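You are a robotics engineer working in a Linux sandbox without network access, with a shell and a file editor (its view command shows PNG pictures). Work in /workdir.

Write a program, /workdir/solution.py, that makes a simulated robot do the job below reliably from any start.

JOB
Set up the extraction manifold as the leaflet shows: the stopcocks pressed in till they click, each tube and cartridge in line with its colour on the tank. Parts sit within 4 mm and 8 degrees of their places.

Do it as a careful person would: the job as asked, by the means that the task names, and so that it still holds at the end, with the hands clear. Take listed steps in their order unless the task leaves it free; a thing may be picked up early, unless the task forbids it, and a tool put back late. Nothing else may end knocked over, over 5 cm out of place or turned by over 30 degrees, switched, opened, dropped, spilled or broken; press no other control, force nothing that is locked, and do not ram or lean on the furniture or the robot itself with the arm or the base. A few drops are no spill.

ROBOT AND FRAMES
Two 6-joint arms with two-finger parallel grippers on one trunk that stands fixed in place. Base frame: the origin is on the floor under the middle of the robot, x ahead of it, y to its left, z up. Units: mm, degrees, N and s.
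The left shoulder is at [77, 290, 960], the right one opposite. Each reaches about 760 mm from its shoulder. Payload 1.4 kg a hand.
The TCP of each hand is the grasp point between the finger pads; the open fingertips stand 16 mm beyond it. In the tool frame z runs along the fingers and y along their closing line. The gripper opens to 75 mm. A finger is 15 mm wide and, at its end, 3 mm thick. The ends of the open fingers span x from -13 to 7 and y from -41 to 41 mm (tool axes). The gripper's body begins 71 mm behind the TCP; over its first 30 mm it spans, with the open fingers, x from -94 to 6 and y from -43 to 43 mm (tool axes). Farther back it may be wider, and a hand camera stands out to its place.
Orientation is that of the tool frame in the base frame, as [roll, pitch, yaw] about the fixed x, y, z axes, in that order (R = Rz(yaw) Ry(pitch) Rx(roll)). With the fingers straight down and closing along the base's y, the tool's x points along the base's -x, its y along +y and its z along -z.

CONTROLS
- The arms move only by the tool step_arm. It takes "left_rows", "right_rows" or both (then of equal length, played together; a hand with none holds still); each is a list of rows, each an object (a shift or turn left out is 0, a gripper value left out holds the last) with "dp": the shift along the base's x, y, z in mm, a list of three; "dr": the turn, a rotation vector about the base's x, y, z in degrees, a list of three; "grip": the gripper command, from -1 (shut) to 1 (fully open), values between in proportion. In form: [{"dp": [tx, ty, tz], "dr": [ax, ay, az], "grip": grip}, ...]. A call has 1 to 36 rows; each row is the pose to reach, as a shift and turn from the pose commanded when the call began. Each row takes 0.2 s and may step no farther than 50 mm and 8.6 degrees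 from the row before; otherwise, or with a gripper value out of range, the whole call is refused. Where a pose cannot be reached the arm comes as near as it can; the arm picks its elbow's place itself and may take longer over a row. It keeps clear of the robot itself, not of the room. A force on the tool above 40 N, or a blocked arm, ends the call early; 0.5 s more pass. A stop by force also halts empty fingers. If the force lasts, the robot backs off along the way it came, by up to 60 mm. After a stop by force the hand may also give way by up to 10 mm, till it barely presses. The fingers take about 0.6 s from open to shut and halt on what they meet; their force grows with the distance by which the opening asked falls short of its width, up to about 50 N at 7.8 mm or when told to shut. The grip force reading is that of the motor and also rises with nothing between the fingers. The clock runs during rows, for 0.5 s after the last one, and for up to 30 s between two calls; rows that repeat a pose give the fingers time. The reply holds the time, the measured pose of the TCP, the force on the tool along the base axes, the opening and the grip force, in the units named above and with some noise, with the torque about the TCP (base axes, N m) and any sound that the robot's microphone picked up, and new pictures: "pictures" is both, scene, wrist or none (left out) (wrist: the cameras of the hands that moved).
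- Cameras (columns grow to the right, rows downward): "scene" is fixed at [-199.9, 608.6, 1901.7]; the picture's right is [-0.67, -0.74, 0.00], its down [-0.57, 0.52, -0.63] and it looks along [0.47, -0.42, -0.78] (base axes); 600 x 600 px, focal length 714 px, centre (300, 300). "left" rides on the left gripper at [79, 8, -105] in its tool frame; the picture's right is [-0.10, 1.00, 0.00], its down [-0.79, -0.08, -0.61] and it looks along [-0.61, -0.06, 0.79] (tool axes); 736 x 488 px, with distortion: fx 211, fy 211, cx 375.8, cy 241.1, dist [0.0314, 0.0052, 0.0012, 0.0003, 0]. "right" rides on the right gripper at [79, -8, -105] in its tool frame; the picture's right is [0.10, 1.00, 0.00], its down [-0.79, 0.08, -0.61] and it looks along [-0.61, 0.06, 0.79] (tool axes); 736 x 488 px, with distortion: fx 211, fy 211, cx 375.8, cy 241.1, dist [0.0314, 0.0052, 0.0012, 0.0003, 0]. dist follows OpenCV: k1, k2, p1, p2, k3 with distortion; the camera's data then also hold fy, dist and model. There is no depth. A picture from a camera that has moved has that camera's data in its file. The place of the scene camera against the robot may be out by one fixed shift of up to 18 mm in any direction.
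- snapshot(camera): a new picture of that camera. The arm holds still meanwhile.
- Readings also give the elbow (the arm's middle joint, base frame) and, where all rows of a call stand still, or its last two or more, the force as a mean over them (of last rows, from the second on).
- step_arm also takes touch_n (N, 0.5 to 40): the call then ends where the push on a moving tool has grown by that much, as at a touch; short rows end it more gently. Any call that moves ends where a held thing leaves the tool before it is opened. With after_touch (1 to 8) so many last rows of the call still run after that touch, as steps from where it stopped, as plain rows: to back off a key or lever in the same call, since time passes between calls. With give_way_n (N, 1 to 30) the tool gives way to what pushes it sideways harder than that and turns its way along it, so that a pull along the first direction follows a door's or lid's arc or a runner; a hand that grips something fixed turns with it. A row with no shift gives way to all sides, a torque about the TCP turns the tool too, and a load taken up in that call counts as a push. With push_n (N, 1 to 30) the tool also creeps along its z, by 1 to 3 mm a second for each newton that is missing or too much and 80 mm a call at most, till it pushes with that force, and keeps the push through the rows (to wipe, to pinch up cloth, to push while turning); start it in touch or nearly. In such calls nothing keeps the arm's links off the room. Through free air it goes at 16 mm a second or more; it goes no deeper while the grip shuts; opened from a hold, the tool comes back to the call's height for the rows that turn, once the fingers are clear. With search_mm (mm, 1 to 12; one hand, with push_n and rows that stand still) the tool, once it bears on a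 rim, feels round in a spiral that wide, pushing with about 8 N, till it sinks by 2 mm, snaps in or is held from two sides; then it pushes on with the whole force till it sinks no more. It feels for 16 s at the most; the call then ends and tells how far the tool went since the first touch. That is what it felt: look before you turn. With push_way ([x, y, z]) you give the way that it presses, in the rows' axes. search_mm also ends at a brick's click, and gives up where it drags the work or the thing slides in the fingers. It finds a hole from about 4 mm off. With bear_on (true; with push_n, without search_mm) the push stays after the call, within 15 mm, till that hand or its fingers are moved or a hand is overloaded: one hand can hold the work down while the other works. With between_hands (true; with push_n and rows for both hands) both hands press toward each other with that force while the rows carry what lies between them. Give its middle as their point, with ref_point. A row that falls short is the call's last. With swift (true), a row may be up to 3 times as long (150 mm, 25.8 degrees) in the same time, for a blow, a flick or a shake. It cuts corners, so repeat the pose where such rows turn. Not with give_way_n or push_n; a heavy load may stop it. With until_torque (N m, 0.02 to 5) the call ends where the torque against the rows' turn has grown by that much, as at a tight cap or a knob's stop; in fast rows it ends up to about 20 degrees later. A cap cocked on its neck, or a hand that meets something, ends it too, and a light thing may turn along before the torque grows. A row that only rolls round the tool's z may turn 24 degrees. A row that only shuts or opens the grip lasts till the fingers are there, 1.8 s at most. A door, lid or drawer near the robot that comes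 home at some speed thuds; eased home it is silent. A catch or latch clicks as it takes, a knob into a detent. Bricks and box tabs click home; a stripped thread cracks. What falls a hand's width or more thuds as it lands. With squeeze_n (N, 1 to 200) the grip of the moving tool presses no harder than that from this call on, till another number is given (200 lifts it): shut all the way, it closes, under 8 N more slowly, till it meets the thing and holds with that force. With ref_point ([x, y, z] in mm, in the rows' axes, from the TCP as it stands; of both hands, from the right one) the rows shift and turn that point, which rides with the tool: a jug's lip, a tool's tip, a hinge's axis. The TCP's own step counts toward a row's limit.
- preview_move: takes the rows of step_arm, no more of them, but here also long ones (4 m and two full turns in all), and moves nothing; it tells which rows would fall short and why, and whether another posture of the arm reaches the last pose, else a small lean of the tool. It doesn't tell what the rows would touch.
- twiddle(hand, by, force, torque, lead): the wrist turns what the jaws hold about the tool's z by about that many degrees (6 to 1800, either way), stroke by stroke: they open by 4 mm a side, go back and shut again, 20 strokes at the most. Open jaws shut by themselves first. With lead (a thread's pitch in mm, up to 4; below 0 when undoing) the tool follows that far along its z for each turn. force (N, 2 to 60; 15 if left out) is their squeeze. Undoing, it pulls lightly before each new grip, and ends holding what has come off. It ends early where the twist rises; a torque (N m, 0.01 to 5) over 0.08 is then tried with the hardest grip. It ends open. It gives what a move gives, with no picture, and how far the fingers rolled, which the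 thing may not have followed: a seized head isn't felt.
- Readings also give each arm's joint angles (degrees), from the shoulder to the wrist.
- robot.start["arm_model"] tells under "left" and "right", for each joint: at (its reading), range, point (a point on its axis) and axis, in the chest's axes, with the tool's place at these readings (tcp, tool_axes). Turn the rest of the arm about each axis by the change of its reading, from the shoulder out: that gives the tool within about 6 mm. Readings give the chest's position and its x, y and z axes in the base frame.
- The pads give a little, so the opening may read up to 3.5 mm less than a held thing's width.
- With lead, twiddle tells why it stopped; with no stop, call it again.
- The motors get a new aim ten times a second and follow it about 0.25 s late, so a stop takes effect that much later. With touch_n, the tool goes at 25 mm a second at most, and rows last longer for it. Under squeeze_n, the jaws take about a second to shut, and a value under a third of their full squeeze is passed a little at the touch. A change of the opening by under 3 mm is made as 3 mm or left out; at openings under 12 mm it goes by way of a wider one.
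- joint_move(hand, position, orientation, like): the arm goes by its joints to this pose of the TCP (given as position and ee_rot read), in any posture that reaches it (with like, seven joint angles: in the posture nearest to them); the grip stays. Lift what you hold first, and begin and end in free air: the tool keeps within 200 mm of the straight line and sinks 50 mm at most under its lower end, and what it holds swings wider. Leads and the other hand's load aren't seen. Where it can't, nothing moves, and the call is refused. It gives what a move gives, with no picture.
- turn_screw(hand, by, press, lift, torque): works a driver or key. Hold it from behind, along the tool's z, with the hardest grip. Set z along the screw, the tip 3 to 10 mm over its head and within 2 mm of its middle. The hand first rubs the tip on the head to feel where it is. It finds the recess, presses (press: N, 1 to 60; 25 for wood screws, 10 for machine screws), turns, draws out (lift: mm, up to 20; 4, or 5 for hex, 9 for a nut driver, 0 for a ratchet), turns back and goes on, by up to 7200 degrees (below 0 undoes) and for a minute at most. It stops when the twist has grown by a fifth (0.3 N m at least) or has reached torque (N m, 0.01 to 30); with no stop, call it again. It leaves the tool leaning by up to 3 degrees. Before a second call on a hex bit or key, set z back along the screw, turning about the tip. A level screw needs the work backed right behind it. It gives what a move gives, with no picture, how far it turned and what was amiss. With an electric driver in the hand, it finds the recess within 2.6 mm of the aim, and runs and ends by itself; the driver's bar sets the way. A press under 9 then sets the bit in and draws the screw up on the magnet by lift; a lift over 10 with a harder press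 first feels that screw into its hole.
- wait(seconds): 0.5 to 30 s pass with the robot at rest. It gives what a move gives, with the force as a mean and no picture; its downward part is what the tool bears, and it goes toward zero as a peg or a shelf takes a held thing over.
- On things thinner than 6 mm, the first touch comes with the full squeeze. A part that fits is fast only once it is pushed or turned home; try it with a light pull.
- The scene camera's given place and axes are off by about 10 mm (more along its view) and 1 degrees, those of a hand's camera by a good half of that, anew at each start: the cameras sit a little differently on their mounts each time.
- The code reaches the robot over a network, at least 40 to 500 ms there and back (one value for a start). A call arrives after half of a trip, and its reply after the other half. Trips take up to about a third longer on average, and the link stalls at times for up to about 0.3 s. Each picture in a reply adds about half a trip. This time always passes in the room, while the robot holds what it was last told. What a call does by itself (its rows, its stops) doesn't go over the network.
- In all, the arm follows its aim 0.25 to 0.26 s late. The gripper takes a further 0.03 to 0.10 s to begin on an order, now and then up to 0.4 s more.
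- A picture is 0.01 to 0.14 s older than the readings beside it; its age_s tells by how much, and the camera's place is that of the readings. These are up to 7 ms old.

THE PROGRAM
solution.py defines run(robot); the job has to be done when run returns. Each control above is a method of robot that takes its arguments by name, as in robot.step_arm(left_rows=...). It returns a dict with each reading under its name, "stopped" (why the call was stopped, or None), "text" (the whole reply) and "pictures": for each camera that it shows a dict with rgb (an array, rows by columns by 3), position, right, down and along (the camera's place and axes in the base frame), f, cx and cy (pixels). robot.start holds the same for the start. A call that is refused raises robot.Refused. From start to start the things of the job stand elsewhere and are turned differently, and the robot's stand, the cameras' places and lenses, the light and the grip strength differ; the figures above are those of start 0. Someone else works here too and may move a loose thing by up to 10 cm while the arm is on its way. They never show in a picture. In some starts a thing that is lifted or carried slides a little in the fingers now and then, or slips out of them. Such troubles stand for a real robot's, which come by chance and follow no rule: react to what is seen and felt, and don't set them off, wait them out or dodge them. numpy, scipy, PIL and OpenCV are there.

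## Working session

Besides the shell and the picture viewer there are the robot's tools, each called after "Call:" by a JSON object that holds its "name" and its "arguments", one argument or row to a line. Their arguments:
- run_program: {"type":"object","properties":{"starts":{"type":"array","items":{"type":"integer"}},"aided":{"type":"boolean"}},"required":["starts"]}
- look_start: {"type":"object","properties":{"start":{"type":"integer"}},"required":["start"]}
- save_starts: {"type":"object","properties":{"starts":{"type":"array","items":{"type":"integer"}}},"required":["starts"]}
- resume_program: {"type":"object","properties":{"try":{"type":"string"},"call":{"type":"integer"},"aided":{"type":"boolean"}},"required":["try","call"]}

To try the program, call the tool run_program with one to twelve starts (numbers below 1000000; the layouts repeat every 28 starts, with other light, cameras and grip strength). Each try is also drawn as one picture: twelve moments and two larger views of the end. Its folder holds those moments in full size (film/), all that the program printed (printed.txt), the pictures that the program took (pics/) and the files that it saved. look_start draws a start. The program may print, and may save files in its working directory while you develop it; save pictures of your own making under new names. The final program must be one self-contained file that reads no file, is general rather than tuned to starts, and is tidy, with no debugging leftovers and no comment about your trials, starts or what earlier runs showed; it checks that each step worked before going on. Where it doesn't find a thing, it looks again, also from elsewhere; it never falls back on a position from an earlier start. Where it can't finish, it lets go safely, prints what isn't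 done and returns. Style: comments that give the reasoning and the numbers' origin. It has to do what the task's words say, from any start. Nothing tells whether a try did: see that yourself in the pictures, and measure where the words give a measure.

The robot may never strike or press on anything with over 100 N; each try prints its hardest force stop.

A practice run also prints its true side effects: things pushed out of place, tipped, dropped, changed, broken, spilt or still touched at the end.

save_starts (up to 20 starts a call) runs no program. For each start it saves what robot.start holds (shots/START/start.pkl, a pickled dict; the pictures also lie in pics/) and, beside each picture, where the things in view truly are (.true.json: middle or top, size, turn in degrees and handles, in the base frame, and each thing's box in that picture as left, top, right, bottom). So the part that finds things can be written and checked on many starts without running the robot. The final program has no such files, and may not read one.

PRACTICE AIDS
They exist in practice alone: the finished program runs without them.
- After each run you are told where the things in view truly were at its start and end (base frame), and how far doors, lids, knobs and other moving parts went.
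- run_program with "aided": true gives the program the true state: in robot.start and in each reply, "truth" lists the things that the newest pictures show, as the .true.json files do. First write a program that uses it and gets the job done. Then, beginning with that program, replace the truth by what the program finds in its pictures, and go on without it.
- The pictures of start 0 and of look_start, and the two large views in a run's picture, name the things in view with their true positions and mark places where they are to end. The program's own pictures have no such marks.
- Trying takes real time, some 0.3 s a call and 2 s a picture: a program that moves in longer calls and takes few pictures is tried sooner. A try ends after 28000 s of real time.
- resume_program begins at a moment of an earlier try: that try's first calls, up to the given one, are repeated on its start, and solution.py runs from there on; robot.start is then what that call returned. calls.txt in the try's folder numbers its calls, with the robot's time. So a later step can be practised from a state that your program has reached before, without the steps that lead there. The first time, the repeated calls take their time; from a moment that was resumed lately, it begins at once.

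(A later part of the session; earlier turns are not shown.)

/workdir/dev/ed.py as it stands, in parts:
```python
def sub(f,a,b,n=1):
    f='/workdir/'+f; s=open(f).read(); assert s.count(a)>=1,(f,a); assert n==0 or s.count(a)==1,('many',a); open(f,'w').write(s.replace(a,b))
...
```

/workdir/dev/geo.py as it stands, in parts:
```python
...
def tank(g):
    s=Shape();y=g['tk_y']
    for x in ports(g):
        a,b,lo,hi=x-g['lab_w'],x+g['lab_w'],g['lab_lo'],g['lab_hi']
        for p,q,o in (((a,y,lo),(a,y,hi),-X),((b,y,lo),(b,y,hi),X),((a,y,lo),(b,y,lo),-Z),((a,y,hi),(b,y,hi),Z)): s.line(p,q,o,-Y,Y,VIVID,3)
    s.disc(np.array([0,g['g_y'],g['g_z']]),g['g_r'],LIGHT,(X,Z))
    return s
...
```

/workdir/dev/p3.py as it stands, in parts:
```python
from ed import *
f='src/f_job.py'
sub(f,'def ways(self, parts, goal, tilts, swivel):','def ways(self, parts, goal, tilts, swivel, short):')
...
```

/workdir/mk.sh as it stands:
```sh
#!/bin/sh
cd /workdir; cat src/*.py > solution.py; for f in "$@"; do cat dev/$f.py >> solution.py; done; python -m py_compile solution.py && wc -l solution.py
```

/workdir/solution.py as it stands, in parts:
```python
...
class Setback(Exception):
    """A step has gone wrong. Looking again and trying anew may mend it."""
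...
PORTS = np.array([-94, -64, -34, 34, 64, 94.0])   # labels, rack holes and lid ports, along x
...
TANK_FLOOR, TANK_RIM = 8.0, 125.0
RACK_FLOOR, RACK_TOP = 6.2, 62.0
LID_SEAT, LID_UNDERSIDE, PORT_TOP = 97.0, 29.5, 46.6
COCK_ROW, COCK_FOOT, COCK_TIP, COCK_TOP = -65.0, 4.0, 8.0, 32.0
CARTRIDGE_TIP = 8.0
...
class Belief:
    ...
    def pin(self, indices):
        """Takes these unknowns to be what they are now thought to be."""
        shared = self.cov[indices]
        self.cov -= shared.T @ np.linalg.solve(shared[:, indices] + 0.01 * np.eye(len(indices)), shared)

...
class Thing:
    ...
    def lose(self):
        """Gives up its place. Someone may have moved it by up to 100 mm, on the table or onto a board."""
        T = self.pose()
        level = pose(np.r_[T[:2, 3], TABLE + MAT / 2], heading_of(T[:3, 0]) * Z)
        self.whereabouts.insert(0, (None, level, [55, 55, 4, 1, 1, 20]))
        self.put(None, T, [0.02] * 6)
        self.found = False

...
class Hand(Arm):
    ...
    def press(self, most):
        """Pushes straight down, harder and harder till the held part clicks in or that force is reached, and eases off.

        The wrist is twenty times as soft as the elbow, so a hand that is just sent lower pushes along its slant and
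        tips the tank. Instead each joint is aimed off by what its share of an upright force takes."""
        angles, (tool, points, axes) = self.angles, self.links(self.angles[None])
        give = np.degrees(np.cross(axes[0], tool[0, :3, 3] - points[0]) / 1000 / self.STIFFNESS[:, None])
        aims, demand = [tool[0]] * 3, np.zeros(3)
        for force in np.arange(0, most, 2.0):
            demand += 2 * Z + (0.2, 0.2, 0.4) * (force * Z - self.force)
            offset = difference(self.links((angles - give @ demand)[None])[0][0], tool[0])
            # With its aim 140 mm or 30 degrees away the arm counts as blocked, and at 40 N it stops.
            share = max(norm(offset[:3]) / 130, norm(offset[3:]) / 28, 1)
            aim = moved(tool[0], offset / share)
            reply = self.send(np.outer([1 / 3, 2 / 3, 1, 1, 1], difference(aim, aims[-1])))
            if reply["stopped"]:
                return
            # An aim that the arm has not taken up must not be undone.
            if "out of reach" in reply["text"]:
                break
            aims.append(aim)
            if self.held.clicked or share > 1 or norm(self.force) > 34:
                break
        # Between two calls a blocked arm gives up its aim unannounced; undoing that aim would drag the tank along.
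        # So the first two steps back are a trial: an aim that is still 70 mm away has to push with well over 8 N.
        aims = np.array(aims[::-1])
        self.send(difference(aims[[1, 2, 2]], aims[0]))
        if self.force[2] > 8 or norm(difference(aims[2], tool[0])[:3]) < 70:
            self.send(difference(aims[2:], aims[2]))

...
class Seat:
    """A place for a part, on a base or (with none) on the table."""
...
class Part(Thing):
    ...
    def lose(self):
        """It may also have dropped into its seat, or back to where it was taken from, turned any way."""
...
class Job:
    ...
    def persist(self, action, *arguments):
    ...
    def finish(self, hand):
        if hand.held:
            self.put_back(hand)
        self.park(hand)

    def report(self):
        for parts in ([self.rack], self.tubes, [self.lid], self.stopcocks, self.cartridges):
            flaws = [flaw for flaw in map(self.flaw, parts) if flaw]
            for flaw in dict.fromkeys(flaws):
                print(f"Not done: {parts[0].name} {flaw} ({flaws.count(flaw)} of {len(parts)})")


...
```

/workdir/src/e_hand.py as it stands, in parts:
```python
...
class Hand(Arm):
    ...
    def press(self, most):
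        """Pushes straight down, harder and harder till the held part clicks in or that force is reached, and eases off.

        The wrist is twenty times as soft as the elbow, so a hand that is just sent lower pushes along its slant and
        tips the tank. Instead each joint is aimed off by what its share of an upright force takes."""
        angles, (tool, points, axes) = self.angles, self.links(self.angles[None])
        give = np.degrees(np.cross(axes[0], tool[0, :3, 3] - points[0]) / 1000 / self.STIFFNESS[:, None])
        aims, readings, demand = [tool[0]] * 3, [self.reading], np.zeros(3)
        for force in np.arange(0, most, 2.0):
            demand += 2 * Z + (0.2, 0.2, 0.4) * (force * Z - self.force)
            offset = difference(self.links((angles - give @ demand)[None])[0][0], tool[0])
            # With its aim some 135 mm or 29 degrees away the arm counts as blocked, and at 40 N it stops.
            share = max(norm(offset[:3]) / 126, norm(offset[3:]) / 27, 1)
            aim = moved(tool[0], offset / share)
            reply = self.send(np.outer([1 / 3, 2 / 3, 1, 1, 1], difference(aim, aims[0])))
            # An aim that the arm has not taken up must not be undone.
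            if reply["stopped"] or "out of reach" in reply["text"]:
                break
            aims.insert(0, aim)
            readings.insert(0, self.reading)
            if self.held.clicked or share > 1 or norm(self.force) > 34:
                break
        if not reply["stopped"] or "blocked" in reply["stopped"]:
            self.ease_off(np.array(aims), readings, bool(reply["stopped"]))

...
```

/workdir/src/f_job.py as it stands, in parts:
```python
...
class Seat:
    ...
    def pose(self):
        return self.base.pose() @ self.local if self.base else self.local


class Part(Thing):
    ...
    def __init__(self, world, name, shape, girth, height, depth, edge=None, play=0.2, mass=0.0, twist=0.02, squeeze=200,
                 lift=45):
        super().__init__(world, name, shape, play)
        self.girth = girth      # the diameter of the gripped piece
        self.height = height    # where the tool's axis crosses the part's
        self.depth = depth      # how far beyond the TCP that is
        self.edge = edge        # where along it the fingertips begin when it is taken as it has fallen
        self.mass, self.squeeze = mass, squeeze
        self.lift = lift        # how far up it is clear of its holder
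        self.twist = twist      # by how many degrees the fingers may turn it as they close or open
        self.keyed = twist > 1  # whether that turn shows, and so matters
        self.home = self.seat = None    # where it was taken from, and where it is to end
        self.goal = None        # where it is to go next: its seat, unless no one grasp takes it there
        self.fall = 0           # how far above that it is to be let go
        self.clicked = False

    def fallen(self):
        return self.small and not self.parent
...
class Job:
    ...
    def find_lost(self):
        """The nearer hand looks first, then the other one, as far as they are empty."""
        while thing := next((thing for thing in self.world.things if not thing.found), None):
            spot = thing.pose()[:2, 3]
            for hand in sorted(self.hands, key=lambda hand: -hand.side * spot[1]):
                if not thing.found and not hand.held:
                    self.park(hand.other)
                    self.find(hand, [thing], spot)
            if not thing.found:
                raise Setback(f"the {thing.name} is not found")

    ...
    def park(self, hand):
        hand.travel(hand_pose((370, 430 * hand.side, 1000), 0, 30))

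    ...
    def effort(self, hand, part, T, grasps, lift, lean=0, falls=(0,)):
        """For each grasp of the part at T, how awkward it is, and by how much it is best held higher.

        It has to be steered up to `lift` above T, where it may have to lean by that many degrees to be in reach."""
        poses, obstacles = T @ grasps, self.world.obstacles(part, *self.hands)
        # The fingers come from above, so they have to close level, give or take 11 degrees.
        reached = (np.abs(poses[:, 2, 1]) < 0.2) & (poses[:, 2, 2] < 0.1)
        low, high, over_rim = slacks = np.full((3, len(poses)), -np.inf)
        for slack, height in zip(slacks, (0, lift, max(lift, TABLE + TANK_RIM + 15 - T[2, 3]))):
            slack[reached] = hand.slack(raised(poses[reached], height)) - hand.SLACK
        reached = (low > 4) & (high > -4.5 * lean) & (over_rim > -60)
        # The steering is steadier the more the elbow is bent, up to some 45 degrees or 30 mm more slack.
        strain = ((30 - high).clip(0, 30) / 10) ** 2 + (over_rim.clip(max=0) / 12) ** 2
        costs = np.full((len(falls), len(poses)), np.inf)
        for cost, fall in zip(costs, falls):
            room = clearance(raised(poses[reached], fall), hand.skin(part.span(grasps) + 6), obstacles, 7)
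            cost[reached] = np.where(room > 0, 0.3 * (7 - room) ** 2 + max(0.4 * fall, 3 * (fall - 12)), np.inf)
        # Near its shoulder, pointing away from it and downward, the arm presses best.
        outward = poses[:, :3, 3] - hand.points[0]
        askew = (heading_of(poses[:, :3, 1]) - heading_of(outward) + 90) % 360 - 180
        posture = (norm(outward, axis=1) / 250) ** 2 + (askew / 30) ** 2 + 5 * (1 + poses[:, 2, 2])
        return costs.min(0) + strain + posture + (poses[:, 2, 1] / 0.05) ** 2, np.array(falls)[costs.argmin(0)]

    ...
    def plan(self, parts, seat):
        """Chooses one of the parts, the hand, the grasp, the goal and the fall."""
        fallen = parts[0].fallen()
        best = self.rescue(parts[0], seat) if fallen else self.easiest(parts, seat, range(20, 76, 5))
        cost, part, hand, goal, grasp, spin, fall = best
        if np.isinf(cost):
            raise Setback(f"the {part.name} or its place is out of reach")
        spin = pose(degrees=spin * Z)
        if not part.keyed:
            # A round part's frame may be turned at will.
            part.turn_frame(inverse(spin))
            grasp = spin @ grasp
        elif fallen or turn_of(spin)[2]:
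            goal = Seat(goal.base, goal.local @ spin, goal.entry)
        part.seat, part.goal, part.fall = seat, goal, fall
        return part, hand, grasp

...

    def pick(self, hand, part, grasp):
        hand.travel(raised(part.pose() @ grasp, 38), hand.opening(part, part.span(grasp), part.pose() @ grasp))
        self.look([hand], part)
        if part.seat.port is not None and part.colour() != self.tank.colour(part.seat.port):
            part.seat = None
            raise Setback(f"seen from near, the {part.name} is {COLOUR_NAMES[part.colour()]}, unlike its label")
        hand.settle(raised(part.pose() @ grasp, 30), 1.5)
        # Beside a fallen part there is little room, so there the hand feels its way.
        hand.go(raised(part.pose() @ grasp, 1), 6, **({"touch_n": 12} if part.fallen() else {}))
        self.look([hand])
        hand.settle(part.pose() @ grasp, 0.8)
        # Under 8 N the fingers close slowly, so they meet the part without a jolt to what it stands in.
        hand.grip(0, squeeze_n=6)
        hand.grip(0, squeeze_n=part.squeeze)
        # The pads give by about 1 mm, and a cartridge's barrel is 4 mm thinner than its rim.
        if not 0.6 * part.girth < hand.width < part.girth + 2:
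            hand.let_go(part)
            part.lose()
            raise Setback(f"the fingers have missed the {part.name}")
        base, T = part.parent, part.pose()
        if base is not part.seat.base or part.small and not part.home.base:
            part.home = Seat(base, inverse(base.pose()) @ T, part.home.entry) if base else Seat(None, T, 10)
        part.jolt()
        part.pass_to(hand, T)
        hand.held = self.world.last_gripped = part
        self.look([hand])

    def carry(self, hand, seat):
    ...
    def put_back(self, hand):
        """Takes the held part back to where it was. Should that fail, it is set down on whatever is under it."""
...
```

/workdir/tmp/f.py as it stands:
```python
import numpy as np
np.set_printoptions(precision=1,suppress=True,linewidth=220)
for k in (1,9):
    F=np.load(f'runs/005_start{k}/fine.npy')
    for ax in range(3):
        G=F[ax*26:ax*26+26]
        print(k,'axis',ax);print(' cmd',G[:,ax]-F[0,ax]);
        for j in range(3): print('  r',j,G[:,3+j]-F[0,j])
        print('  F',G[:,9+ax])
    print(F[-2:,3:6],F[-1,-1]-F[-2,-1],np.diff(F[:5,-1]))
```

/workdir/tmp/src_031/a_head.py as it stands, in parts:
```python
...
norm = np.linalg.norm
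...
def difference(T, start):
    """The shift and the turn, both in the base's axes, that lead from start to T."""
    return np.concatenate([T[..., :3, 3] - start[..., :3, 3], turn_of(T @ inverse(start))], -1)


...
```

View /workdir/tmp/s0.png

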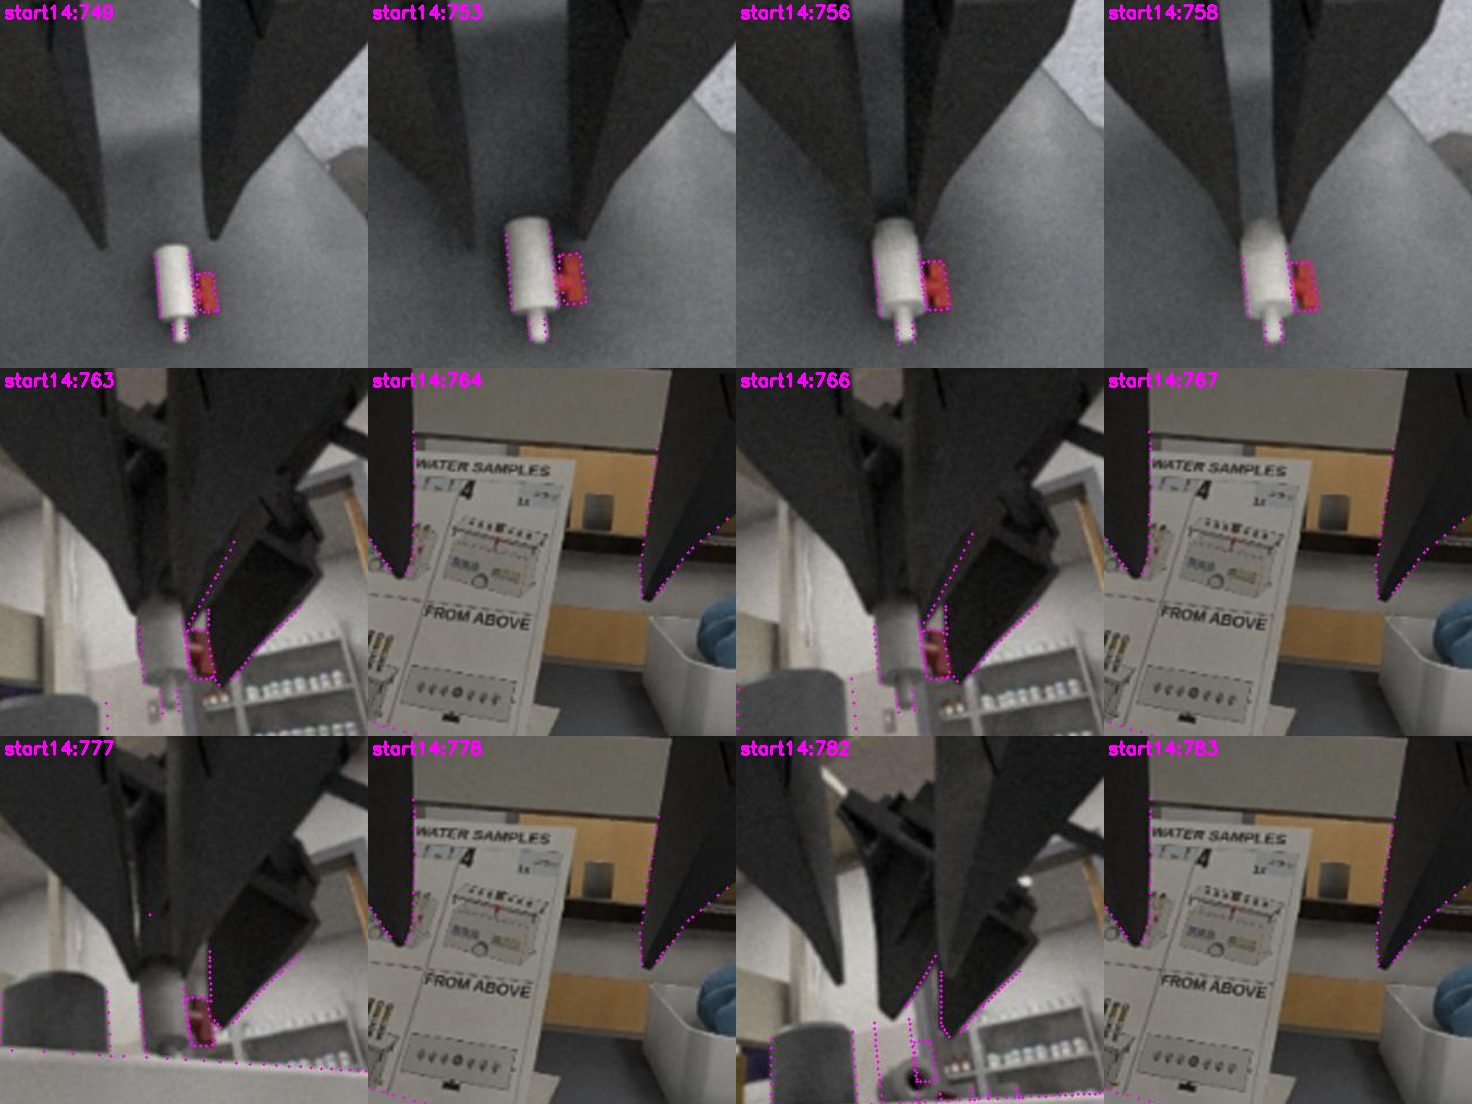

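```bash
cd /workdir/dev; PYTHONPATH=. python - <<'E'
from ed import *
sub('src/f_job.py','''        self.clicked = False

    def fallen''','''        self.tried = []         # the hands and their poses that have failed to take it up where it has fallen
        self.clicked = False

    def fallen''')
sub('src/f_job.py','''        low, high, over_rim = slacks =''','''        for other, failed in part.tried:
            reached &= (other is not hand) | (norm(difference(poses, failed) * np.repeat([1, 0.4], 3), axis=1) > 10)
        low, high, over_rim = slacks =''')
sub('src/f_job.py','''        if np.isinf(cost):
            raise''','''        if np.isinf(cost):
            part.tried = []
            raise''')
sub('src/f_job.py','''    def pick(self, hand, part, grasp):
''','''    def pick(self, hand, part, grasp):
        if part.fallen():
            part.tried.append((hand, part.pose() @ grasp))
''')
sub('src/f_job.py','''        hand.held = self.world.last_gripped = part
''','''        hand.held = self.world.last_gripped = part
        part.tried = []
''')
sub('src/f_job.py','''        """The nearer hand looks first, then the other one, as far as they are empty."""''','''        """The nearer hand looks first, then the other one. A full hand comes last, and puts back what it holds."""''')
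sub('src/f_job.py','''key=lambda hand: -hand.side * spot[1]):
                if not thing.found and not hand.held:
                    self.park(hand.other)
''','''key=lambda hand: (bool(hand.held), -hand.side * spot[1])):
                if not thing.found:
                    if hand.held:
                        self.put_back(hand)
                    self.park(hand.other)
''')
E
grep -n "def put_back" -A14 ../src/f_job.py; cat ex13.py | head -40; awk '$1>=114 && $1<=117' ../runs/031_start5/log.txt | cut -c1-170
```

```text
484:    def put_back(self, hand):
485-        """Takes the held part back to where it was. Should that fail, it is set down on whatever is under it."""
486-        part, home = hand.held, hand.held.home
487-        try:
488-            self.park(hand.other)
489-            self.carry(hand, home)
490-            if part.small:
491-                self.watch(hand.other, part, inverse(part.pose()) @ hand.pose(), home)
492-            self.insert(hand, home, 0, home.entry + 8)
493-        finally:
494-            if hand.held:
495-                self.set_down(hand, home)
496-
497-    # ------------------------------------------------------------ the steps
498-


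_DROP = [None]
_send = Hand.send
def _send2(self, steps, width=None, **options):
    part = self.held
    if _DROP[0] is None or not part or not part.small or options: return _send(self, steps, width, **options)
    steps = np.array(steps, float); run = np.cumsum(norm(np.diff(np.vstack([np.zeros(3), steps[:, :3]]), axis=0), axis=1))
    if run[-1] < _DROP[0]:
        _DROP[0] -= run[-1]; return _send(self, steps, width)
    steps = steps[:np.searchsorted(run, _DROP[0]) + 2]; _DROP[0] = None; self.held = None
    rows = [{"dp": s[:3].tolist(), "dr": s[3:].tolist(), "grip": -1 if k < len(steps) - 2 else 2 * (part.girth + 10) / 75 - 1} for k, s in enumerate(steps)]
    self.robot.step_arm(**{self.name + "_rows": rows}); self.grip(part.girth + 10); self.held = part
    _p("* dropped", part.name, self.world.things.index(part), part.pose()[:3, 3])
    self.grip(0)
Hand.send = _send2
def _persist(self, action, *arguments):
    seen = []
    while True:
        try: return action(*arguments)
        except Setback as setback:
            print("Setback:", setback); seen.append(str(setback))
            if seen.count(str(setback)) > 2 or len(seen) > 9: raise
Job.persist = _persist
def _run(robot):
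    job = Job(robot); job.persist(job.survey)
    rng = np.random.default_rng(int(abs(job.tank.pose()[1, 3]) * 1000)); port = int(rng.integers(6)); x = PORTS[port]
    def step(parts, seat, drop):
        _DROP[0] = rng.uniform(70, 330) if drop else None
        try: job.persist(job.set_in, parts, seat); drop and print("RECOVERED", parts[0].name); return True
        except Setback as s:
            print("FAILED", parts[0].name, s)
            for hand in job.hands:
                try: job.finish(hand)
                except Setback as s: print("finish", s)
            for p in parts:
                if p.seat is seat:
                    if not p.found: p.put(None, pose((500, 0, 0)), [.1] * 6); p.found = True
                    p.seat = Seat(None, np.eye(4), 1); p.clicked = True
    job.persist(job.find_lost); job.world.belief.pin(job.tank.slot.start + np.array([0, 1, 5]))
114   look l jump [ 0.1 -0.3 -0.3] tank 0.88 tube B 1.00 rack 0.74 lid 0.89 tube 0.91
114   follow tube [(19, 19)] [-0.2  0.1 -0.2  0.  -0.2 -0. ]
114 * pick tube 14.8 [-0.3  0.2  0.1 -0.1 -0.2 -0.2]
115     step l 8 [ 0.3 -0.  45.1] [-0. -0. -0.]  -> [450.0, 279.7, 887.5] F [1.2, 0.0, -1.4] w 14.8 54.0 
116   look l jump [-0.3  0.1 -0.3] tank 0.79 tube B 1.00 rack 0.73 lid 0.14 tube 0.97
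116   follow tube [(19, 19)] [ 0.1 -0.1  0.  -0.1  0.1  0.1]
116 !! Setback: the lid is not where it should be
117     step l 9 [-73.6 154.3 113.8] [ 1.  10.7 -0. ]  -> [376.9, 434.4, 1001.7] F [-2.3, -1.3, -2.0] w 14.8 53.9 
117 !! Setback: the lid is not found
117 !! Setback: the lid is not found
117 !! Setback: the lid is not found
117 !! FAILED tube the lid is not found
```

```bash
cd /workdir; cat > dev/ex15.py <<'E'


LIM = [126, 27]
_pick = Job.pick; _AFTER = []
def _pick2(self, hand, part, grasp):
    _pick(self, hand, part, grasp)
    if _AFTER: _AFTER.pop()()
Job.pick = _pick2
def _run(robot):
    job = Job(robot); job.persist(job.survey)
    def step(parts, seat, what):
        try: job.persist(job.set_in, parts, seat); print("DONE", parts[0].name, what); return True
        except Setback as s: print("FAILED", parts[0].name, what, s)
    def shift(thing, d): _p("* shifted", thing.name, thing.pose()[:3, 3]); thing.local = pose(d) @ thing.local
    def lose_lid(): job.lid.lose(); raise Setback("forced: lid lost")
    job.persist(job.find_lost); job.world.belief.pin(job.tank.slot.start + np.array([0, 1, 5]))
    step([job.rack], Seat(job.tank, pose(TANK_FLOOR * Z), TANK_RIM - TANK_FLOOR, None, (0, 3)), "")
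    tube = lambda port: Seat(job.rack, pose((PORTS[port], 0, RACK_FLOOR)), RACK_TOP - RACK_FLOOR, int(port), (0, 6, 12, 20, 30))
    _AFTER.append(lose_lid); step(job.tubes, tube(3), "lid lost in hold")
    shift(job.tube_board, (-25, 18, 0)); step(job.tubes, tube(1), "board shifted")
    step([job.lid], Seat(job.tank, pose(LID_SEAT * Z), LID_UNDERSIDE), "")
    cock = lambda port: Seat(job.lid, pose((PORTS[port], 0, PORT_TOP - COCK_TIP)), COCK_TIP)
    seats = {}
    for port, lim in ((0, (160, 34)), (2, (134, 29)), (4, (134, 29))):
        LIM[:] = lim; seats[port] = cock(port); step(job.stopcocks, seats[port], lim)
    LIM[:] = 126, 27
    part = [p for p in job.stopcocks if p.seat is seats[4]][0]
    shift(job.tank, (-30, -25, 0)); part.lose(); step(job.stopcocks, seats[4], "tank shifted")
    shift(job.cartridge_board, (20, 14, 0))
    step(job.cartridges, Seat(part, pose((COCK_TOP - CARTRIDGE_TIP) * Z), CARTRIDGE_TIP, 4), "board shifted")
    for hand in job.hands: job.finish(hand)
    job.report()
_print = print
def print(*w):
    (_p if w[0] == "Setback:" or w[0].startswith("Not") else _print)(*(("!!",) if w[0] == "Setback:" else ()), *w)
E
./mk.sh debug ex15; sed -i 's|/ 126, norm(offset\[3:\]) / 27,|/ LIM[0], norm(offset[3:]) / LIM[1],|; s|if self.held.clicked or share > 1|if (self.held.clicked and (LIM[0] < 130 or most < 20)) or share > 1|' solution.py; grep -n "LIM\[" solution.py
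```

```text
2022 solution.py
1177:            share = max(norm(offset[:3]) / LIM[0], norm(offset[3:]) / LIM[1], 1)
1185:            if (self.held.clicked and (LIM[0] < 130 or most < 20)) or share > 1 or norm(self.force) > 34:
2012:        LIM[:] = lim; seats[port] = cock(port); step(job.stopcocks, seats[port], lim)
2013:    LIM[:] = 126, 27
```

Call:
{"name": "run_program", "arguments": {
  "starts": [2,6,11,19],
  "aided": true
}}

```text
start 2: the program ran to its end; ended at 0 s after 0 calls; force stops 0; side effects: none; picture: runs/032_start2/film.png
truly, at the start (base frame, mm): manifold tank middle [549.0, 67.0, 802.0], turned -92.0 degrees; manifold rack middle [551.0, -272.0, 803.0], turned -94.0 degrees; manifold lid middle [433.0, 365.0, 780.0], turned -91.0 degrees; collection tube middle [557.0, 303.0, 798.0], turned -91.0 degrees; collection tube middle [559.0, 423.0, 798.0], turned -91.0 degrees; collection tube middle [559.0, 463.0, 798.0], turned -91.0 degrees; collection tube middle [558.0, 343.0, 798.0], turned -91.0 degrees; collection tube middle [557.0, 263.0, 798.0], turned -91.0 degrees; collection tube middle [558.0, 383.0, 798.0], turned -91.0 degrees; extraction cartridge middle [443.0, -244.0, 785.0], turned -94.0 degrees; extraction cartridge middle [435.0, -364.0, 785.0], turned -94.0 degrees; extraction cartridge middle [440.0, -284.0, 785.0], turned -94.0 degrees; extraction cartridge middle [448.0, -164.0, 785.0], turned -94.0 degrees; extraction cartridge middle [446.0, -204.0, 785.0], turned -94.0 degrees; extraction cartridge middle [437.0, -324.0, 785.0], turned -94.0 degrees; stopcock middle [380.0, -159.0, 768.0], turned -94.0 degrees
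truly, at the end (base frame, mm): manifold tank middle [549.0, 67.0, 802.0], turned -92.0 degrees; manifold rack middle [551.0, -272.0, 803.0], turned -94.0 degrees; manifold lid middle [433.0, 365.0, 780.0], turned -91.0 degrees; collection tube middle [557.0, 303.0, 798.0], turned -91.0 degrees; collection tube middle [559.0, 423.0, 798.0], turned -91.0 degrees; collection tube middle [559.0, 463.0, 798.0], turned -91.0 degrees; collection tube middle [558.0, 343.0, 798.0], turned -91.0 degrees; collection tube middle [557.0, 263.0, 798.0], turned -91.0 degrees; collection tube middle [558.0, 383.0, 798.0], turned -91.0 degrees; extraction cartridge middle [443.0, -244.0, 785.0], turned -94.0 degrees; extraction cartridge middle [435.0, -364.0, 785.0], turned -94.0 degrees; extraction cartridge middle [440.0, -284.0, 785.0], turned -94.0 degrees; extraction cartridge middle [448.0, -164.0, 785.0], turned -94.0 degrees; extraction cartridge middle [446.0, -204.0, 785.0], turned -94.0 degrees; extraction cartridge middle [437.0, -324.0, 785.0], turned -94.0 degrees; stopcock middle [380.0, -159.0, 768.0], turned -94.0 degrees
line 1840, in persist
    return action(*arguments)
  File "solution.py", line 1436, in survey
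    self.find(hand, things, (510, 300 * hand.side), 4)
    ~~~~~~~~~^^^^^^^^^^^^^^^^^^^^^^^^^^^^^^^^^^^^^^^^^
  File "solution.py", line 1410, in find
    sightings = dict.fromkeys(things + bases, 0)
                              ~~~~~~~^~~~~~~
TypeError: can only concatenate tuple (not "list") to tuple

real 0

start 6: the program ran to its end; ended at 0 s after 0 calls; force stops 0; side effects: none; picture: runs/032_start6/film.png
truly, at the start (base frame, mm): manifold tank middle [557.0, 50.0, 802.0], turned -94.0 degrees; manifold rack middle [574.0, -281.0, 803.0], turned -91.0 degrees; manifold lid middle [414.0, 354.0, 780.0], turned -88.0 degrees; collection tube middle [540.0, 297.0, 798.0], turned -88.0 degrees; collection tube middle [537.0, 417.0, 798.0], turned -88.0 degrees; collection tube middle [536.0, 457.0, 798.0], turned -88.0 degrees; collection tube middle [539.0, 337.0, 798.0], turned -88.0 degrees; collection tube middle [542.0, 257.0, 798.0], turned -88.0 degrees; collection tube middle [538.0, 377.0, 798.0], turned -88.0 degrees; extraction cartridge middle [465.0, -259.0, 785.0], turned -91.0 degrees; extraction cartridge middle [462.0, -379.0, 785.0], turned -91.0 degrees; extraction cartridge middle [464.0, -299.0, 785.0], turned -91.0 degrees; extraction cartridge middle [467.0, -179.0, 785.0], turned -91.0 degrees; extraction cartridge middle [466.0, -219.0, 785.0], turned -91.0 degrees; extraction cartridge middle [463.0, -339.0, 785.0], turned -91.0 degrees; stopcock middle [398.0, -177.0, 768.0], turned -91.0 degrees
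truly, at the end (base frame, mm): manifold tank middle [557.0, 50.0, 802.0], turned -94.0 degrees; manifold rack middle [574.0, -281.0, 803.0], turned -91.0 degrees; manifold lid middle [414.0, 354.0, 780.0], turned -88.0 degrees; collection tube middle [540.0, 297.0, 798.0], turned -88.0 degrees; collection tube middle [537.0, 417.0, 798.0], turned -88.0 degrees; collection tube middle [536.0, 457.0, 798.0], turned -88.0 degrees; collection tube middle [539.0, 337.0, 798.0], turned -88.0 degrees; collection tube middle [542.0, 257.0, 798.0], turned -88.0 degrees; collection tube middle [538.0, 377.0, 798.0], turned -88.0 degrees; extraction cartridge middle [465.0, -259.0, 785.0], turned -91.0 degrees; extraction cartridge middle [462.0, -379.0, 785.0], turned -91.0 degrees; extraction cartridge middle [464.0, -299.0, 785.0], turned -91.0 degrees; extraction cartridge middle [467.0, -179.0, 785.0], turned -91.0 degrees; extraction cartridge middle [466.0, -219.0, 785.0], turned -91.0 degrees; extraction cartridge middle [463.0, -339.0, 785.0], turned -91.0 degrees; stopcock middle [398.0, -177.0, 768.0], turned -91.0 degrees
line 1840, in persist
    return action(*arguments)
  File "solution.py", line 1436, in survey
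    self.find(hand, things, (510, 300 * hand.side), 4)
    ~~~~~~~~~^^^^^^^^^^^^^^^^^^^^^^^^^^^^^^^^^^^^^^^^^
  File "solution.py", line 1410, in find
    sightings = dict.fromkeys(things + bases, 0)
                              ~~~~~~~^~~~~~~
TypeError: can only concatenate tuple (not "list") to tuple

real 0

start 11: the program ran to its end; ended at 0 s after 0 calls; force stops 0; side effects: none; picture: runs/032_start11/film.png
truly, at the start (base frame, mm): manifold tank middle [514.0, 59.0, 802.0], turned -97.0 degrees; manifold rack middle [568.0, -244.0, 803.0], turned -84.0 degrees; manifold lid middle [403.0, 368.0, 780.0], turned -92.0 degrees; collection tube middle [526.0, 303.0, 798.0], turned -92.0 degrees; collection tube middle [531.0, 423.0, 798.0], turned -92.0 degrees; collection tube middle [532.0, 463.0, 798.0], turned -92.0 degrees; collection tube middle [527.0, 343.0, 798.0], turned -92.0 degrees; collection tube middle [524.0, 263.0, 798.0], turned -92.0 degrees; collection tube middle [529.0, 383.0, 798.0], turned -92.0 degrees; extraction cartridge middle [457.0, -234.0, 785.0], turned -84.0 degrees; extraction cartridge middle [469.0, -354.0, 785.0], turned -84.0 degrees; extraction cartridge middle [461.0, -274.0, 785.0], turned -84.0 degrees; extraction cartridge middle [449.0, -155.0, 785.0], turned -84.0 degrees; extraction cartridge middle [453.0, -194.0, 785.0], turned -84.0 degrees; extraction cartridge middle [465.0, -314.0, 785.0], turned -84.0 degrees; stopcock middle [381.0, -161.0, 768.0], turned -84.0 degrees
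truly, at the end (base frame, mm): manifold tank middle [514.0, 59.0, 802.0], turned -97.0 degrees; manifold rack middle [568.0, -244.0, 803.0], turned -84.0 degrees; manifold lid middle [403.0, 368.0, 780.0], turned -92.0 degrees; collection tube middle [526.0, 303.0, 798.0], turned -92.0 degrees; collection tube middle [531.0, 423.0, 798.0], turned -92.0 degrees; collection tube middle [532.0, 463.0, 798.0], turned -92.0 degrees; collection tube middle [527.0, 343.0, 798.0], turned -92.0 degrees; collection tube middle [524.0, 263.0, 798.0], turned -92.0 degrees; collection tube middle [529.0, 383.0, 798.0], turned -92.0 degrees; extraction cartridge middle [457.0, -234.0, 785.0], turned -84.0 degrees; extraction cartridge middle [469.0, -354.0, 785.0], turned -84.0 degrees; extraction cartridge middle [461.0, -274.0, 785.0], turned -84.0 degrees; extraction cartridge middle [449.0, -155.0, 785.0], turned -84.0 degrees; extraction cartridge middle [453.0, -194.0, 785.0], turned -84.0 degrees; extraction cartridge middle [465.0, -314.0, 785.0], turned -84.0 degrees; stopcock middle [381.0, -161.0, 768.0], turned -84.0 degrees
line 1840, in persist
    return action(*arguments)
  File "solution.py", line 1436, in survey
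    self.find(hand, things, (510, 300 * hand.side), 4)
    ~~~~~~~~~^^^^^^^^^^^^^^^^^^^^^^^^^^^^^^^^^^^^^^^^^
  File "solution.py", line 1410, in find
    sightings = dict.fromkeys(things + bases, 0)
                              ~~~~~~~^~~~~~~
TypeError: can only concatenate tuple (not "list") to tuple

real 0

start 19: the program ran to its end; ended at 0 s after 0 calls; force stops 0; side effects: none; picture: runs/032_start19/film.png
truly, at the start (base frame, mm): manifold tank middle [506.0, 39.0, 802.0], turned -93.0 degrees; manifold rack middle [557.0, -271.0, 803.0], turned -88.0 degrees; manifold lid middle [417.0, 356.0, 780.0], turned -85.0 degrees; collection tube middle [547.0, 308.0, 798.0], turned -85.0 degrees; collection tube middle [536.0, 428.0, 798.0], turned -85.0 degrees; collection tube middle [532.0, 467.0, 798.0], turned -85.0 degrees; collection tube middle [544.0, 348.0, 798.0], turned -85.0 degrees; collection tube middle [551.0, 268.0, 798.0], turned -85.0 degrees; collection tube middle [540.0, 388.0, 798.0], turned -85.0 degrees; extraction cartridge middle [446.0, -254.0, 785.0], turned -88.0 degrees; extraction cartridge middle [450.0, -374.0, 785.0], turned -88.0 degrees; extraction cartridge middle [448.0, -294.0, 785.0], turned -88.0 degrees; extraction cartridge middle [444.0, -174.0, 785.0], turned -88.0 degrees; extraction cartridge middle [445.0, -214.0, 785.0], turned -88.0 degrees; extraction cartridge middle [449.0, -334.0, 785.0], turned -88.0 degrees; stopcock middle [375.0, -176.0, 768.0], turned -88.0 degrees
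truly, at the end (base frame, mm): manifold tank middle [506.0, 39.0, 802.0], turned -93.0 degrees; manifold rack middle [557.0, -271.0, 803.0], turned -88.0 degrees; manifold lid middle [417.0, 356.0, 780.0], turned -85.0 degrees; collection tube middle [547.0, 308.0, 798.0], turned -85.0 degrees; collection tube middle [536.0, 428.0, 798.0], turned -85.0 degrees; collection tube middle [532.0, 467.0, 798.0], turned -85.0 degrees; collection tube middle [544.0, 348.0, 798.0], turned -85.0 degrees; collection tube middle [551.0, 268.0, 798.0], turned -85.0 degrees; collection tube middle [540.0, 388.0, 798.0], turned -85.0 degrees; extraction cartridge middle [446.0, -254.0, 785.0], turned -88.0 degrees; extraction cartridge middle [450.0, -374.0, 785.0], turned -88.0 degrees; extraction cartridge middle [448.0, -294.0, 785.0], turned -88.0 degrees; extraction cartridge middle [444.0, -174.0, 785.0], turned -88.0 degrees; extraction cartridge middle [445.0, -214.0, 785.0], turned -88.0 degrees; extraction cartridge middle [449.0, -334.0, 785.0], turned -88.0 degrees; stopcock middle [375.0, -176.0, 768.0], turned -88.0 degrees
line 1840, in persist
    return action(*arguments)
  File "solution.py", line 1436, in survey
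    self.find(hand, things, (510, 300 * hand.side), 4)
    ~~~~~~~~~^^^^^^^^^^^^^^^^^^^^^^^^^^^^^^^^^^^^^^^^^
  File "solution.py", line 1410, in find
    sightings = dict.fromkeys(things + bases, 0)
                              ~~~~~~~^~~~~~~
TypeError: can only concatenate tuple (not "list") to tuple

real 0
```

```bash
cd /workdir; sed -i 's/dict.fromkeys(things + bases, 0)/dict.fromkeys([*things, *bases], 0)/' src/f_job.py
cat > dev/mk15.sh <<'E'
cd /workdir; ./mk.sh debug ex15; sed -i 's|/ 126, norm(offset\[3:\]) / 27,|/ LIM[0], norm(offset[3:]) / LIM[1],|; s|if self.held.clicked or share > 1|if (self.held.clicked and (LIM[0] < 130 or most < 20)) or share > 1|' solution.py
E
sh dev/mk15.sh
```

```text
2022 solution.py
```

Call:
{"name": "run_program", "arguments": {
  "starts": [2,6,11,19],
  "aided": true
}}

```text
start 2: the program ran to its end; ended at 2339 s after 892 calls; force stops 4, the hardest at 47 N; side effects: none; picture: runs/033_start2/film.png
truly, at the start (base frame, mm): manifold tank middle [549.0, 67.0, 802.0], turned -92.0 degrees; manifold rack middle [551.0, -272.0, 803.0], turned -94.0 degrees; manifold lid middle [433.0, 365.0, 780.0], turned -91.0 degrees; collection tube middle [557.0, 303.0, 798.0], turned -91.0 degrees; collection tube middle [559.0, 423.0, 798.0], turned -91.0 degrees; collection tube middle [559.0, 463.0, 798.0], turned -91.0 degrees; collection tube middle [558.0, 343.0, 798.0], turned -91.0 degrees; collection tube middle [557.0, 263.0, 798.0], turned -91.0 degrees; collection tube middle [558.0, 383.0, 798.0], turned -91.0 degrees; extraction cartridge middle [443.0, -244.0, 785.0], turned -94.0 degrees; extraction cartridge middle [435.0, -364.0, 785.0], turned -94.0 degrees; extraction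 cartridge middle [440.0, -284.0, 785.0], turned -94.0 degrees; extraction cartridge middle [448.0, -164.0, 785.0], turned -94.0 degrees; extraction cartridge middle [446.0, -204.0, 785.0], turned -94.0 degrees; extraction cartridge middle [437.0, -324.0, 785.0], turned -94.0 degrees; stopcock middle [380.0, -159.0, 768.0], turned -94.0 degrees
truly, at the end (base frame, mm): manifold tank middle [588.0, 47.0, 802.0], turned -99.0 degrees; manifold rack middle [604.0, 55.0, 803.0], turned -99.0 degrees; manifold lid middle [733.0, 80.0, 774.0], turned -82.0 degrees; collection tube middle [614.0, 118.0, 804.0], turned 154.0 degrees; collection tube middle [559.0, 423.0, 798.0], turned -91.0 degrees; collection tube middle [559.0, 463.0, 798.0], turned -91.0 degrees; collection tube middle [598.0, 21.0, 804.0], turned -135.0 degrees; collection tube middle [557.0, 263.0, 798.0], turned -91.0 degrees; collection tube middle [558.0, 383.0, 798.0], turned -91.0 degrees; extraction cartridge middle [443.0, -244.0, 785.0], turned -94.0 degrees; extraction cartridge middle [435.0, -364.0, 785.0], turned -94.0 degrees; extraction cartridge middle [440.0, -284.0, 785.0], turned -94.0 degrees; extraction cartridge middle [448.0, -164.0, 785.0], turned -94.0 degrees; extraction cartridge middle [446.0, -204.0, 785.0], turned -94.0 degrees; extraction cartridge middle [437.0, -324.0, 785.0], turned -94.0 degrees; stopcock middle [596.0, -4.0, 813.0], turned -122.0 degrees
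79 DONE rack 
172 DONE tube lid lost in hold
306 DONE tube board shifted
346 DONE lid 
407 DONE stopcock (160, 34)
478 DONE stopcock (134, 29)
634 FAILED stopcock (134, 29) the stopcock is not found
765 FAILED stopcock tank shifted the stopcock is not found
891 FAILED cartridge board shifted the stopcock is not found
real 3067

start 6: the program ran to its end; ended at 1241 s after 652 calls; force stops 9, the hardest at 47 N; side effects: none; picture: runs/033_start6/film.png
truly, at the start (base frame, mm): manifold tank middle [557.0, 50.0, 802.0], turned -94.0 degrees; manifold rack middle [574.0, -281.0, 803.0], turned -91.0 degrees; manifold lid middle [414.0, 354.0, 780.0], turned -88.0 degrees; collection tube middle [540.0, 297.0, 798.0], turned -88.0 degrees; collection tube middle [537.0, 417.0, 798.0], turned -88.0 degrees; collection tube middle [536.0, 457.0, 798.0], turned -88.0 degrees; collection tube middle [539.0, 337.0, 798.0], turned -88.0 degrees; collection tube middle [542.0, 257.0, 798.0], turned -88.0 degrees; collection tube middle [538.0, 377.0, 798.0], turned -88.0 degrees; extraction cartridge middle [465.0, -259.0, 785.0], turned -91.0 degrees; extraction cartridge middle [462.0, -379.0, 785.0], turned -91.0 degrees; extraction cartridge middle [464.0, -299.0, 785.0], turned -91.0 degrees; extraction cartridge middle [467.0, -179.0, 785.0], turned -91.0 degrees; extraction cartridge middle [466.0, -219.0, 785.0], turned -91.0 degrees; extraction cartridge middle [463.0, -339.0, 785.0], turned -91.0 degrees; stopcock middle [398.0, -177.0, 768.0], turned -91.0 degrees
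truly, at the end (base frame, mm): manifold tank middle [559.0, 50.0, 802.0], turned -95.0 degrees; manifold rack middle [572.0, 60.0, 803.0], turned -95.0 degrees; manifold lid middle [573.0, 60.0, 869.0], turned -95.0 degrees; collection tube middle [609.0, 305.0, 752.0], turned -68.0 degrees; collection tube middle [537.0, 417.0, 798.0], turned -88.0 degrees; collection tube middle [536.0, 457.0, 798.0], turned -88.0 degrees; collection tube middle [570.0, 26.0, 804.0], turned -95.0 degrees; collection tube middle [541.0, 258.0, 798.0], turned -88.0 degrees; collection tube middle [538.0, 377.0, 798.0], turned -88.0 degrees; extraction cartridge middle [465.0, -259.0, 785.0], turned -91.0 degrees; extraction cartridge middle [462.0, -379.0, 785.0], turned -91.0 degrees; extraction cartridge middle [464.0, -299.0, 785.0], turned -91.0 degrees; extraction cartridge middle [467.0, -179.0, 785.0], turned -91.0 degrees; extraction cartridge middle [466.0, -219.0, 785.0], turned -91.0 degrees; extraction cartridge middle [463.0, -339.0, 785.0], turned -91.0 degrees; stopcock middle [576.0, 154.0, 892.0], turned -95.0 degrees
87 DONE rack 
176 DONE tube lid lost in hold
244 FAILED tube board shifted the left hand has met something on its way
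458 DONE lid 
518 DONE stopcock (160, 34)
574 DONE stopcock (134, 29)
630 DONE stopcock (134, 29)
651 DONE stopcock tank shifted
651 FAILED cartridge board shifted the cartridge or its place is out of reach
real 1946

start 11: the program ran to its end; ended at 1883 s after 1082 calls; force stops 8, the hardest at 52 N; side effects: none; picture: runs/033_start11/film.png
truly, at the start (base frame, mm): manifold tank middle [514.0, 59.0, 802.0], turned -97.0 degrees; manifold rack middle [568.0, -244.0, 803.0], turned -84.0 degrees; manifold lid middle [403.0, 368.0, 780.0], turned -92.0 degrees; collection tube middle [526.0, 303.0, 798.0], turned -92.0 degrees; collection tube middle [531.0, 423.0, 798.0], turned -92.0 degrees; collection tube middle [532.0, 463.0, 798.0], turned -92.0 degrees; collection tube middle [527.0, 343.0, 798.0], turned -92.0 degrees; collection tube middle [524.0, 263.0, 798.0], turned -92.0 degrees; collection tube middle [529.0, 383.0, 798.0], turned -92.0 degrees; extraction cartridge middle [457.0, -234.0, 785.0], turned -84.0 degrees; extraction cartridge middle [469.0, -354.0, 785.0], turned -84.0 degrees; extraction cartridge middle [461.0, -274.0, 785.0], turned -84.0 degrees; extraction cartridge middle [449.0, -155.0, 785.0], turned -84.0 degrees; extraction cartridge middle [453.0, -194.0, 785.0], turned -84.0 degrees; extraction cartridge middle [465.0, -314.0, 785.0], turned -84.0 degrees; stopcock middle [381.0, -161.0, 768.0], turned -84.0 degrees
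truly, at the end (base frame, mm): manifold tank middle [515.0, 59.0, 802.0], turned -97.0 degrees; manifold rack middle [528.0, 70.0, 803.0], turned -97.0 degrees; manifold lid middle [528.0, 67.0, 869.0], turned -97.0 degrees; collection tube middle [490.0, 296.0, 782.0], turned -81.0 degrees; collection tube middle [531.0, 423.0, 798.0], turned -92.0 degrees; collection tube middle [532.0, 463.0, 798.0], turned -92.0 degrees; collection tube middle [524.0, 36.0, 804.0], turned -129.0 degrees; collection tube middle [524.0, 263.0, 798.0], turned -92.0 degrees; collection tube middle [529.0, 383.0, 798.0], turned -92.0 degrees; extraction cartridge middle [457.0, -234.0, 785.0], turned -84.0 degrees; extraction cartridge middle [469.0, -354.0, 785.0], turned -84.0 degrees; extraction cartridge middle [461.0, -275.0, 785.0], turned -93.0 degrees; extraction cartridge middle [449.0, -155.0, 785.0], turned -84.0 degrees; extraction cartridge middle [453.0, -194.0, 785.0], turned -84.0 degrees; extraction cartridge middle [519.0, 4.0, 937.0], turned -162.0 degrees; stopcock middle [536.0, 161.0, 892.0], turned -97.0 degrees
65 DONE rack 
153 DONE tube lid lost in hold
236 FAILED tube board shifted the left hand pushes on something
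607 DONE lid 
670 DONE stopcock (160, 34)
730 DONE stopcock (134, 29)
913 DONE stopcock (134, 29)
953 DONE stopcock tank shifted
1080 DONE cartridge board shifted
real 3052

start 19: the program ran to its end; ended at 1785 s after 810 calls; force stops 7, the hardest at 51 N; side effects: none; picture: runs/033_start19/film.png
truly, at the start (base frame, mm): manifold tank middle [506.0, 39.0, 802.0], turned -93.0 degrees; manifold rack middle [557.0, -271.0, 803.0], turned -88.0 degrees; manifold lid middle [417.0, 356.0, 780.0], turned -85.0 degrees; collection tube middle [547.0, 308.0, 798.0], turned -85.0 degrees; collection tube middle [536.0, 428.0, 798.0], turned -85.0 degrees; collection tube middle [532.0, 467.0, 798.0], turned -85.0 degrees; collection tube middle [544.0, 348.0, 798.0], turned -85.0 degrees; collection tube middle [551.0, 268.0, 798.0], turned -85.0 degrees; collection tube middle [540.0, 388.0, 798.0], turned -85.0 degrees; extraction cartridge middle [446.0, -254.0, 785.0], turned -88.0 degrees; extraction cartridge middle [450.0, -374.0, 785.0], turned -88.0 degrees; extraction cartridge middle [448.0, -294.0, 785.0], turned -88.0 degrees; extraction cartridge middle [444.0, -174.0, 785.0], turned -88.0 degrees; extraction cartridge middle [445.0, -214.0, 785.0], turned -88.0 degrees; extraction cartridge middle [449.0, -334.0, 785.0], turned -88.0 degrees; stopcock middle [375.0, -176.0, 768.0], turned -88.0 degrees
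truly, at the end (base frame, mm): manifold tank middle [495.0, -77.0, 802.0], turned -58.0 degrees; manifold rack middle [500.0, -60.0, 803.0], turned -58.0 degrees; manifold lid middle [418.0, 355.0, 780.0], turned -84.0 degrees; collection tube middle [482.0, 302.0, 756.0], turned -74.0 degrees; collection tube middle [538.0, 428.0, 798.0], turned -84.0 degrees; collection tube middle [534.0, 468.0, 798.0], turned -84.0 degrees; collection tube middle [518.0, -89.0, 804.0], turned -79.0 degrees; collection tube middle [555.0, 269.0, 798.0], turned -84.0 degrees; collection tube middle [542.0, 388.0, 798.0], turned -84.0 degrees; extraction cartridge middle [460.0, -290.0, 785.0], turned -97.0 degrees; extraction cartridge middle [447.0, -409.0, 785.0], turned -97.0 degrees; extraction cartridge middle [456.0, -330.0, 785.0], turned -97.0 degrees; extraction cartridge middle [469.0, -210.0, 785.0], turned -97.0 degrees; extraction cartridge middle [465.0, -250.0, 785.0], turned -97.0 degrees; extraction cartridge middle [451.0, -369.0, 785.0], turned -96.0 degrees; stopcock middle [401.0, -202.0, 768.0], turned -97.0 degrees
73 DONE rack 
161 DONE tube lid lost in hold
249 FAILED tube board shifted the left hand has met something on its way
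614 FAILED lid  the lid does not go in
650 FAILED stopcock (160, 34) the stopcock or its place is out of reach
715 DONE stopcock (134, 29)
768 DONE stopcock (134, 29)
774 DONE stopcock tank shifted
809 FAILED cartridge board shifted the cartridge or its place is out of reach
real 3057
```

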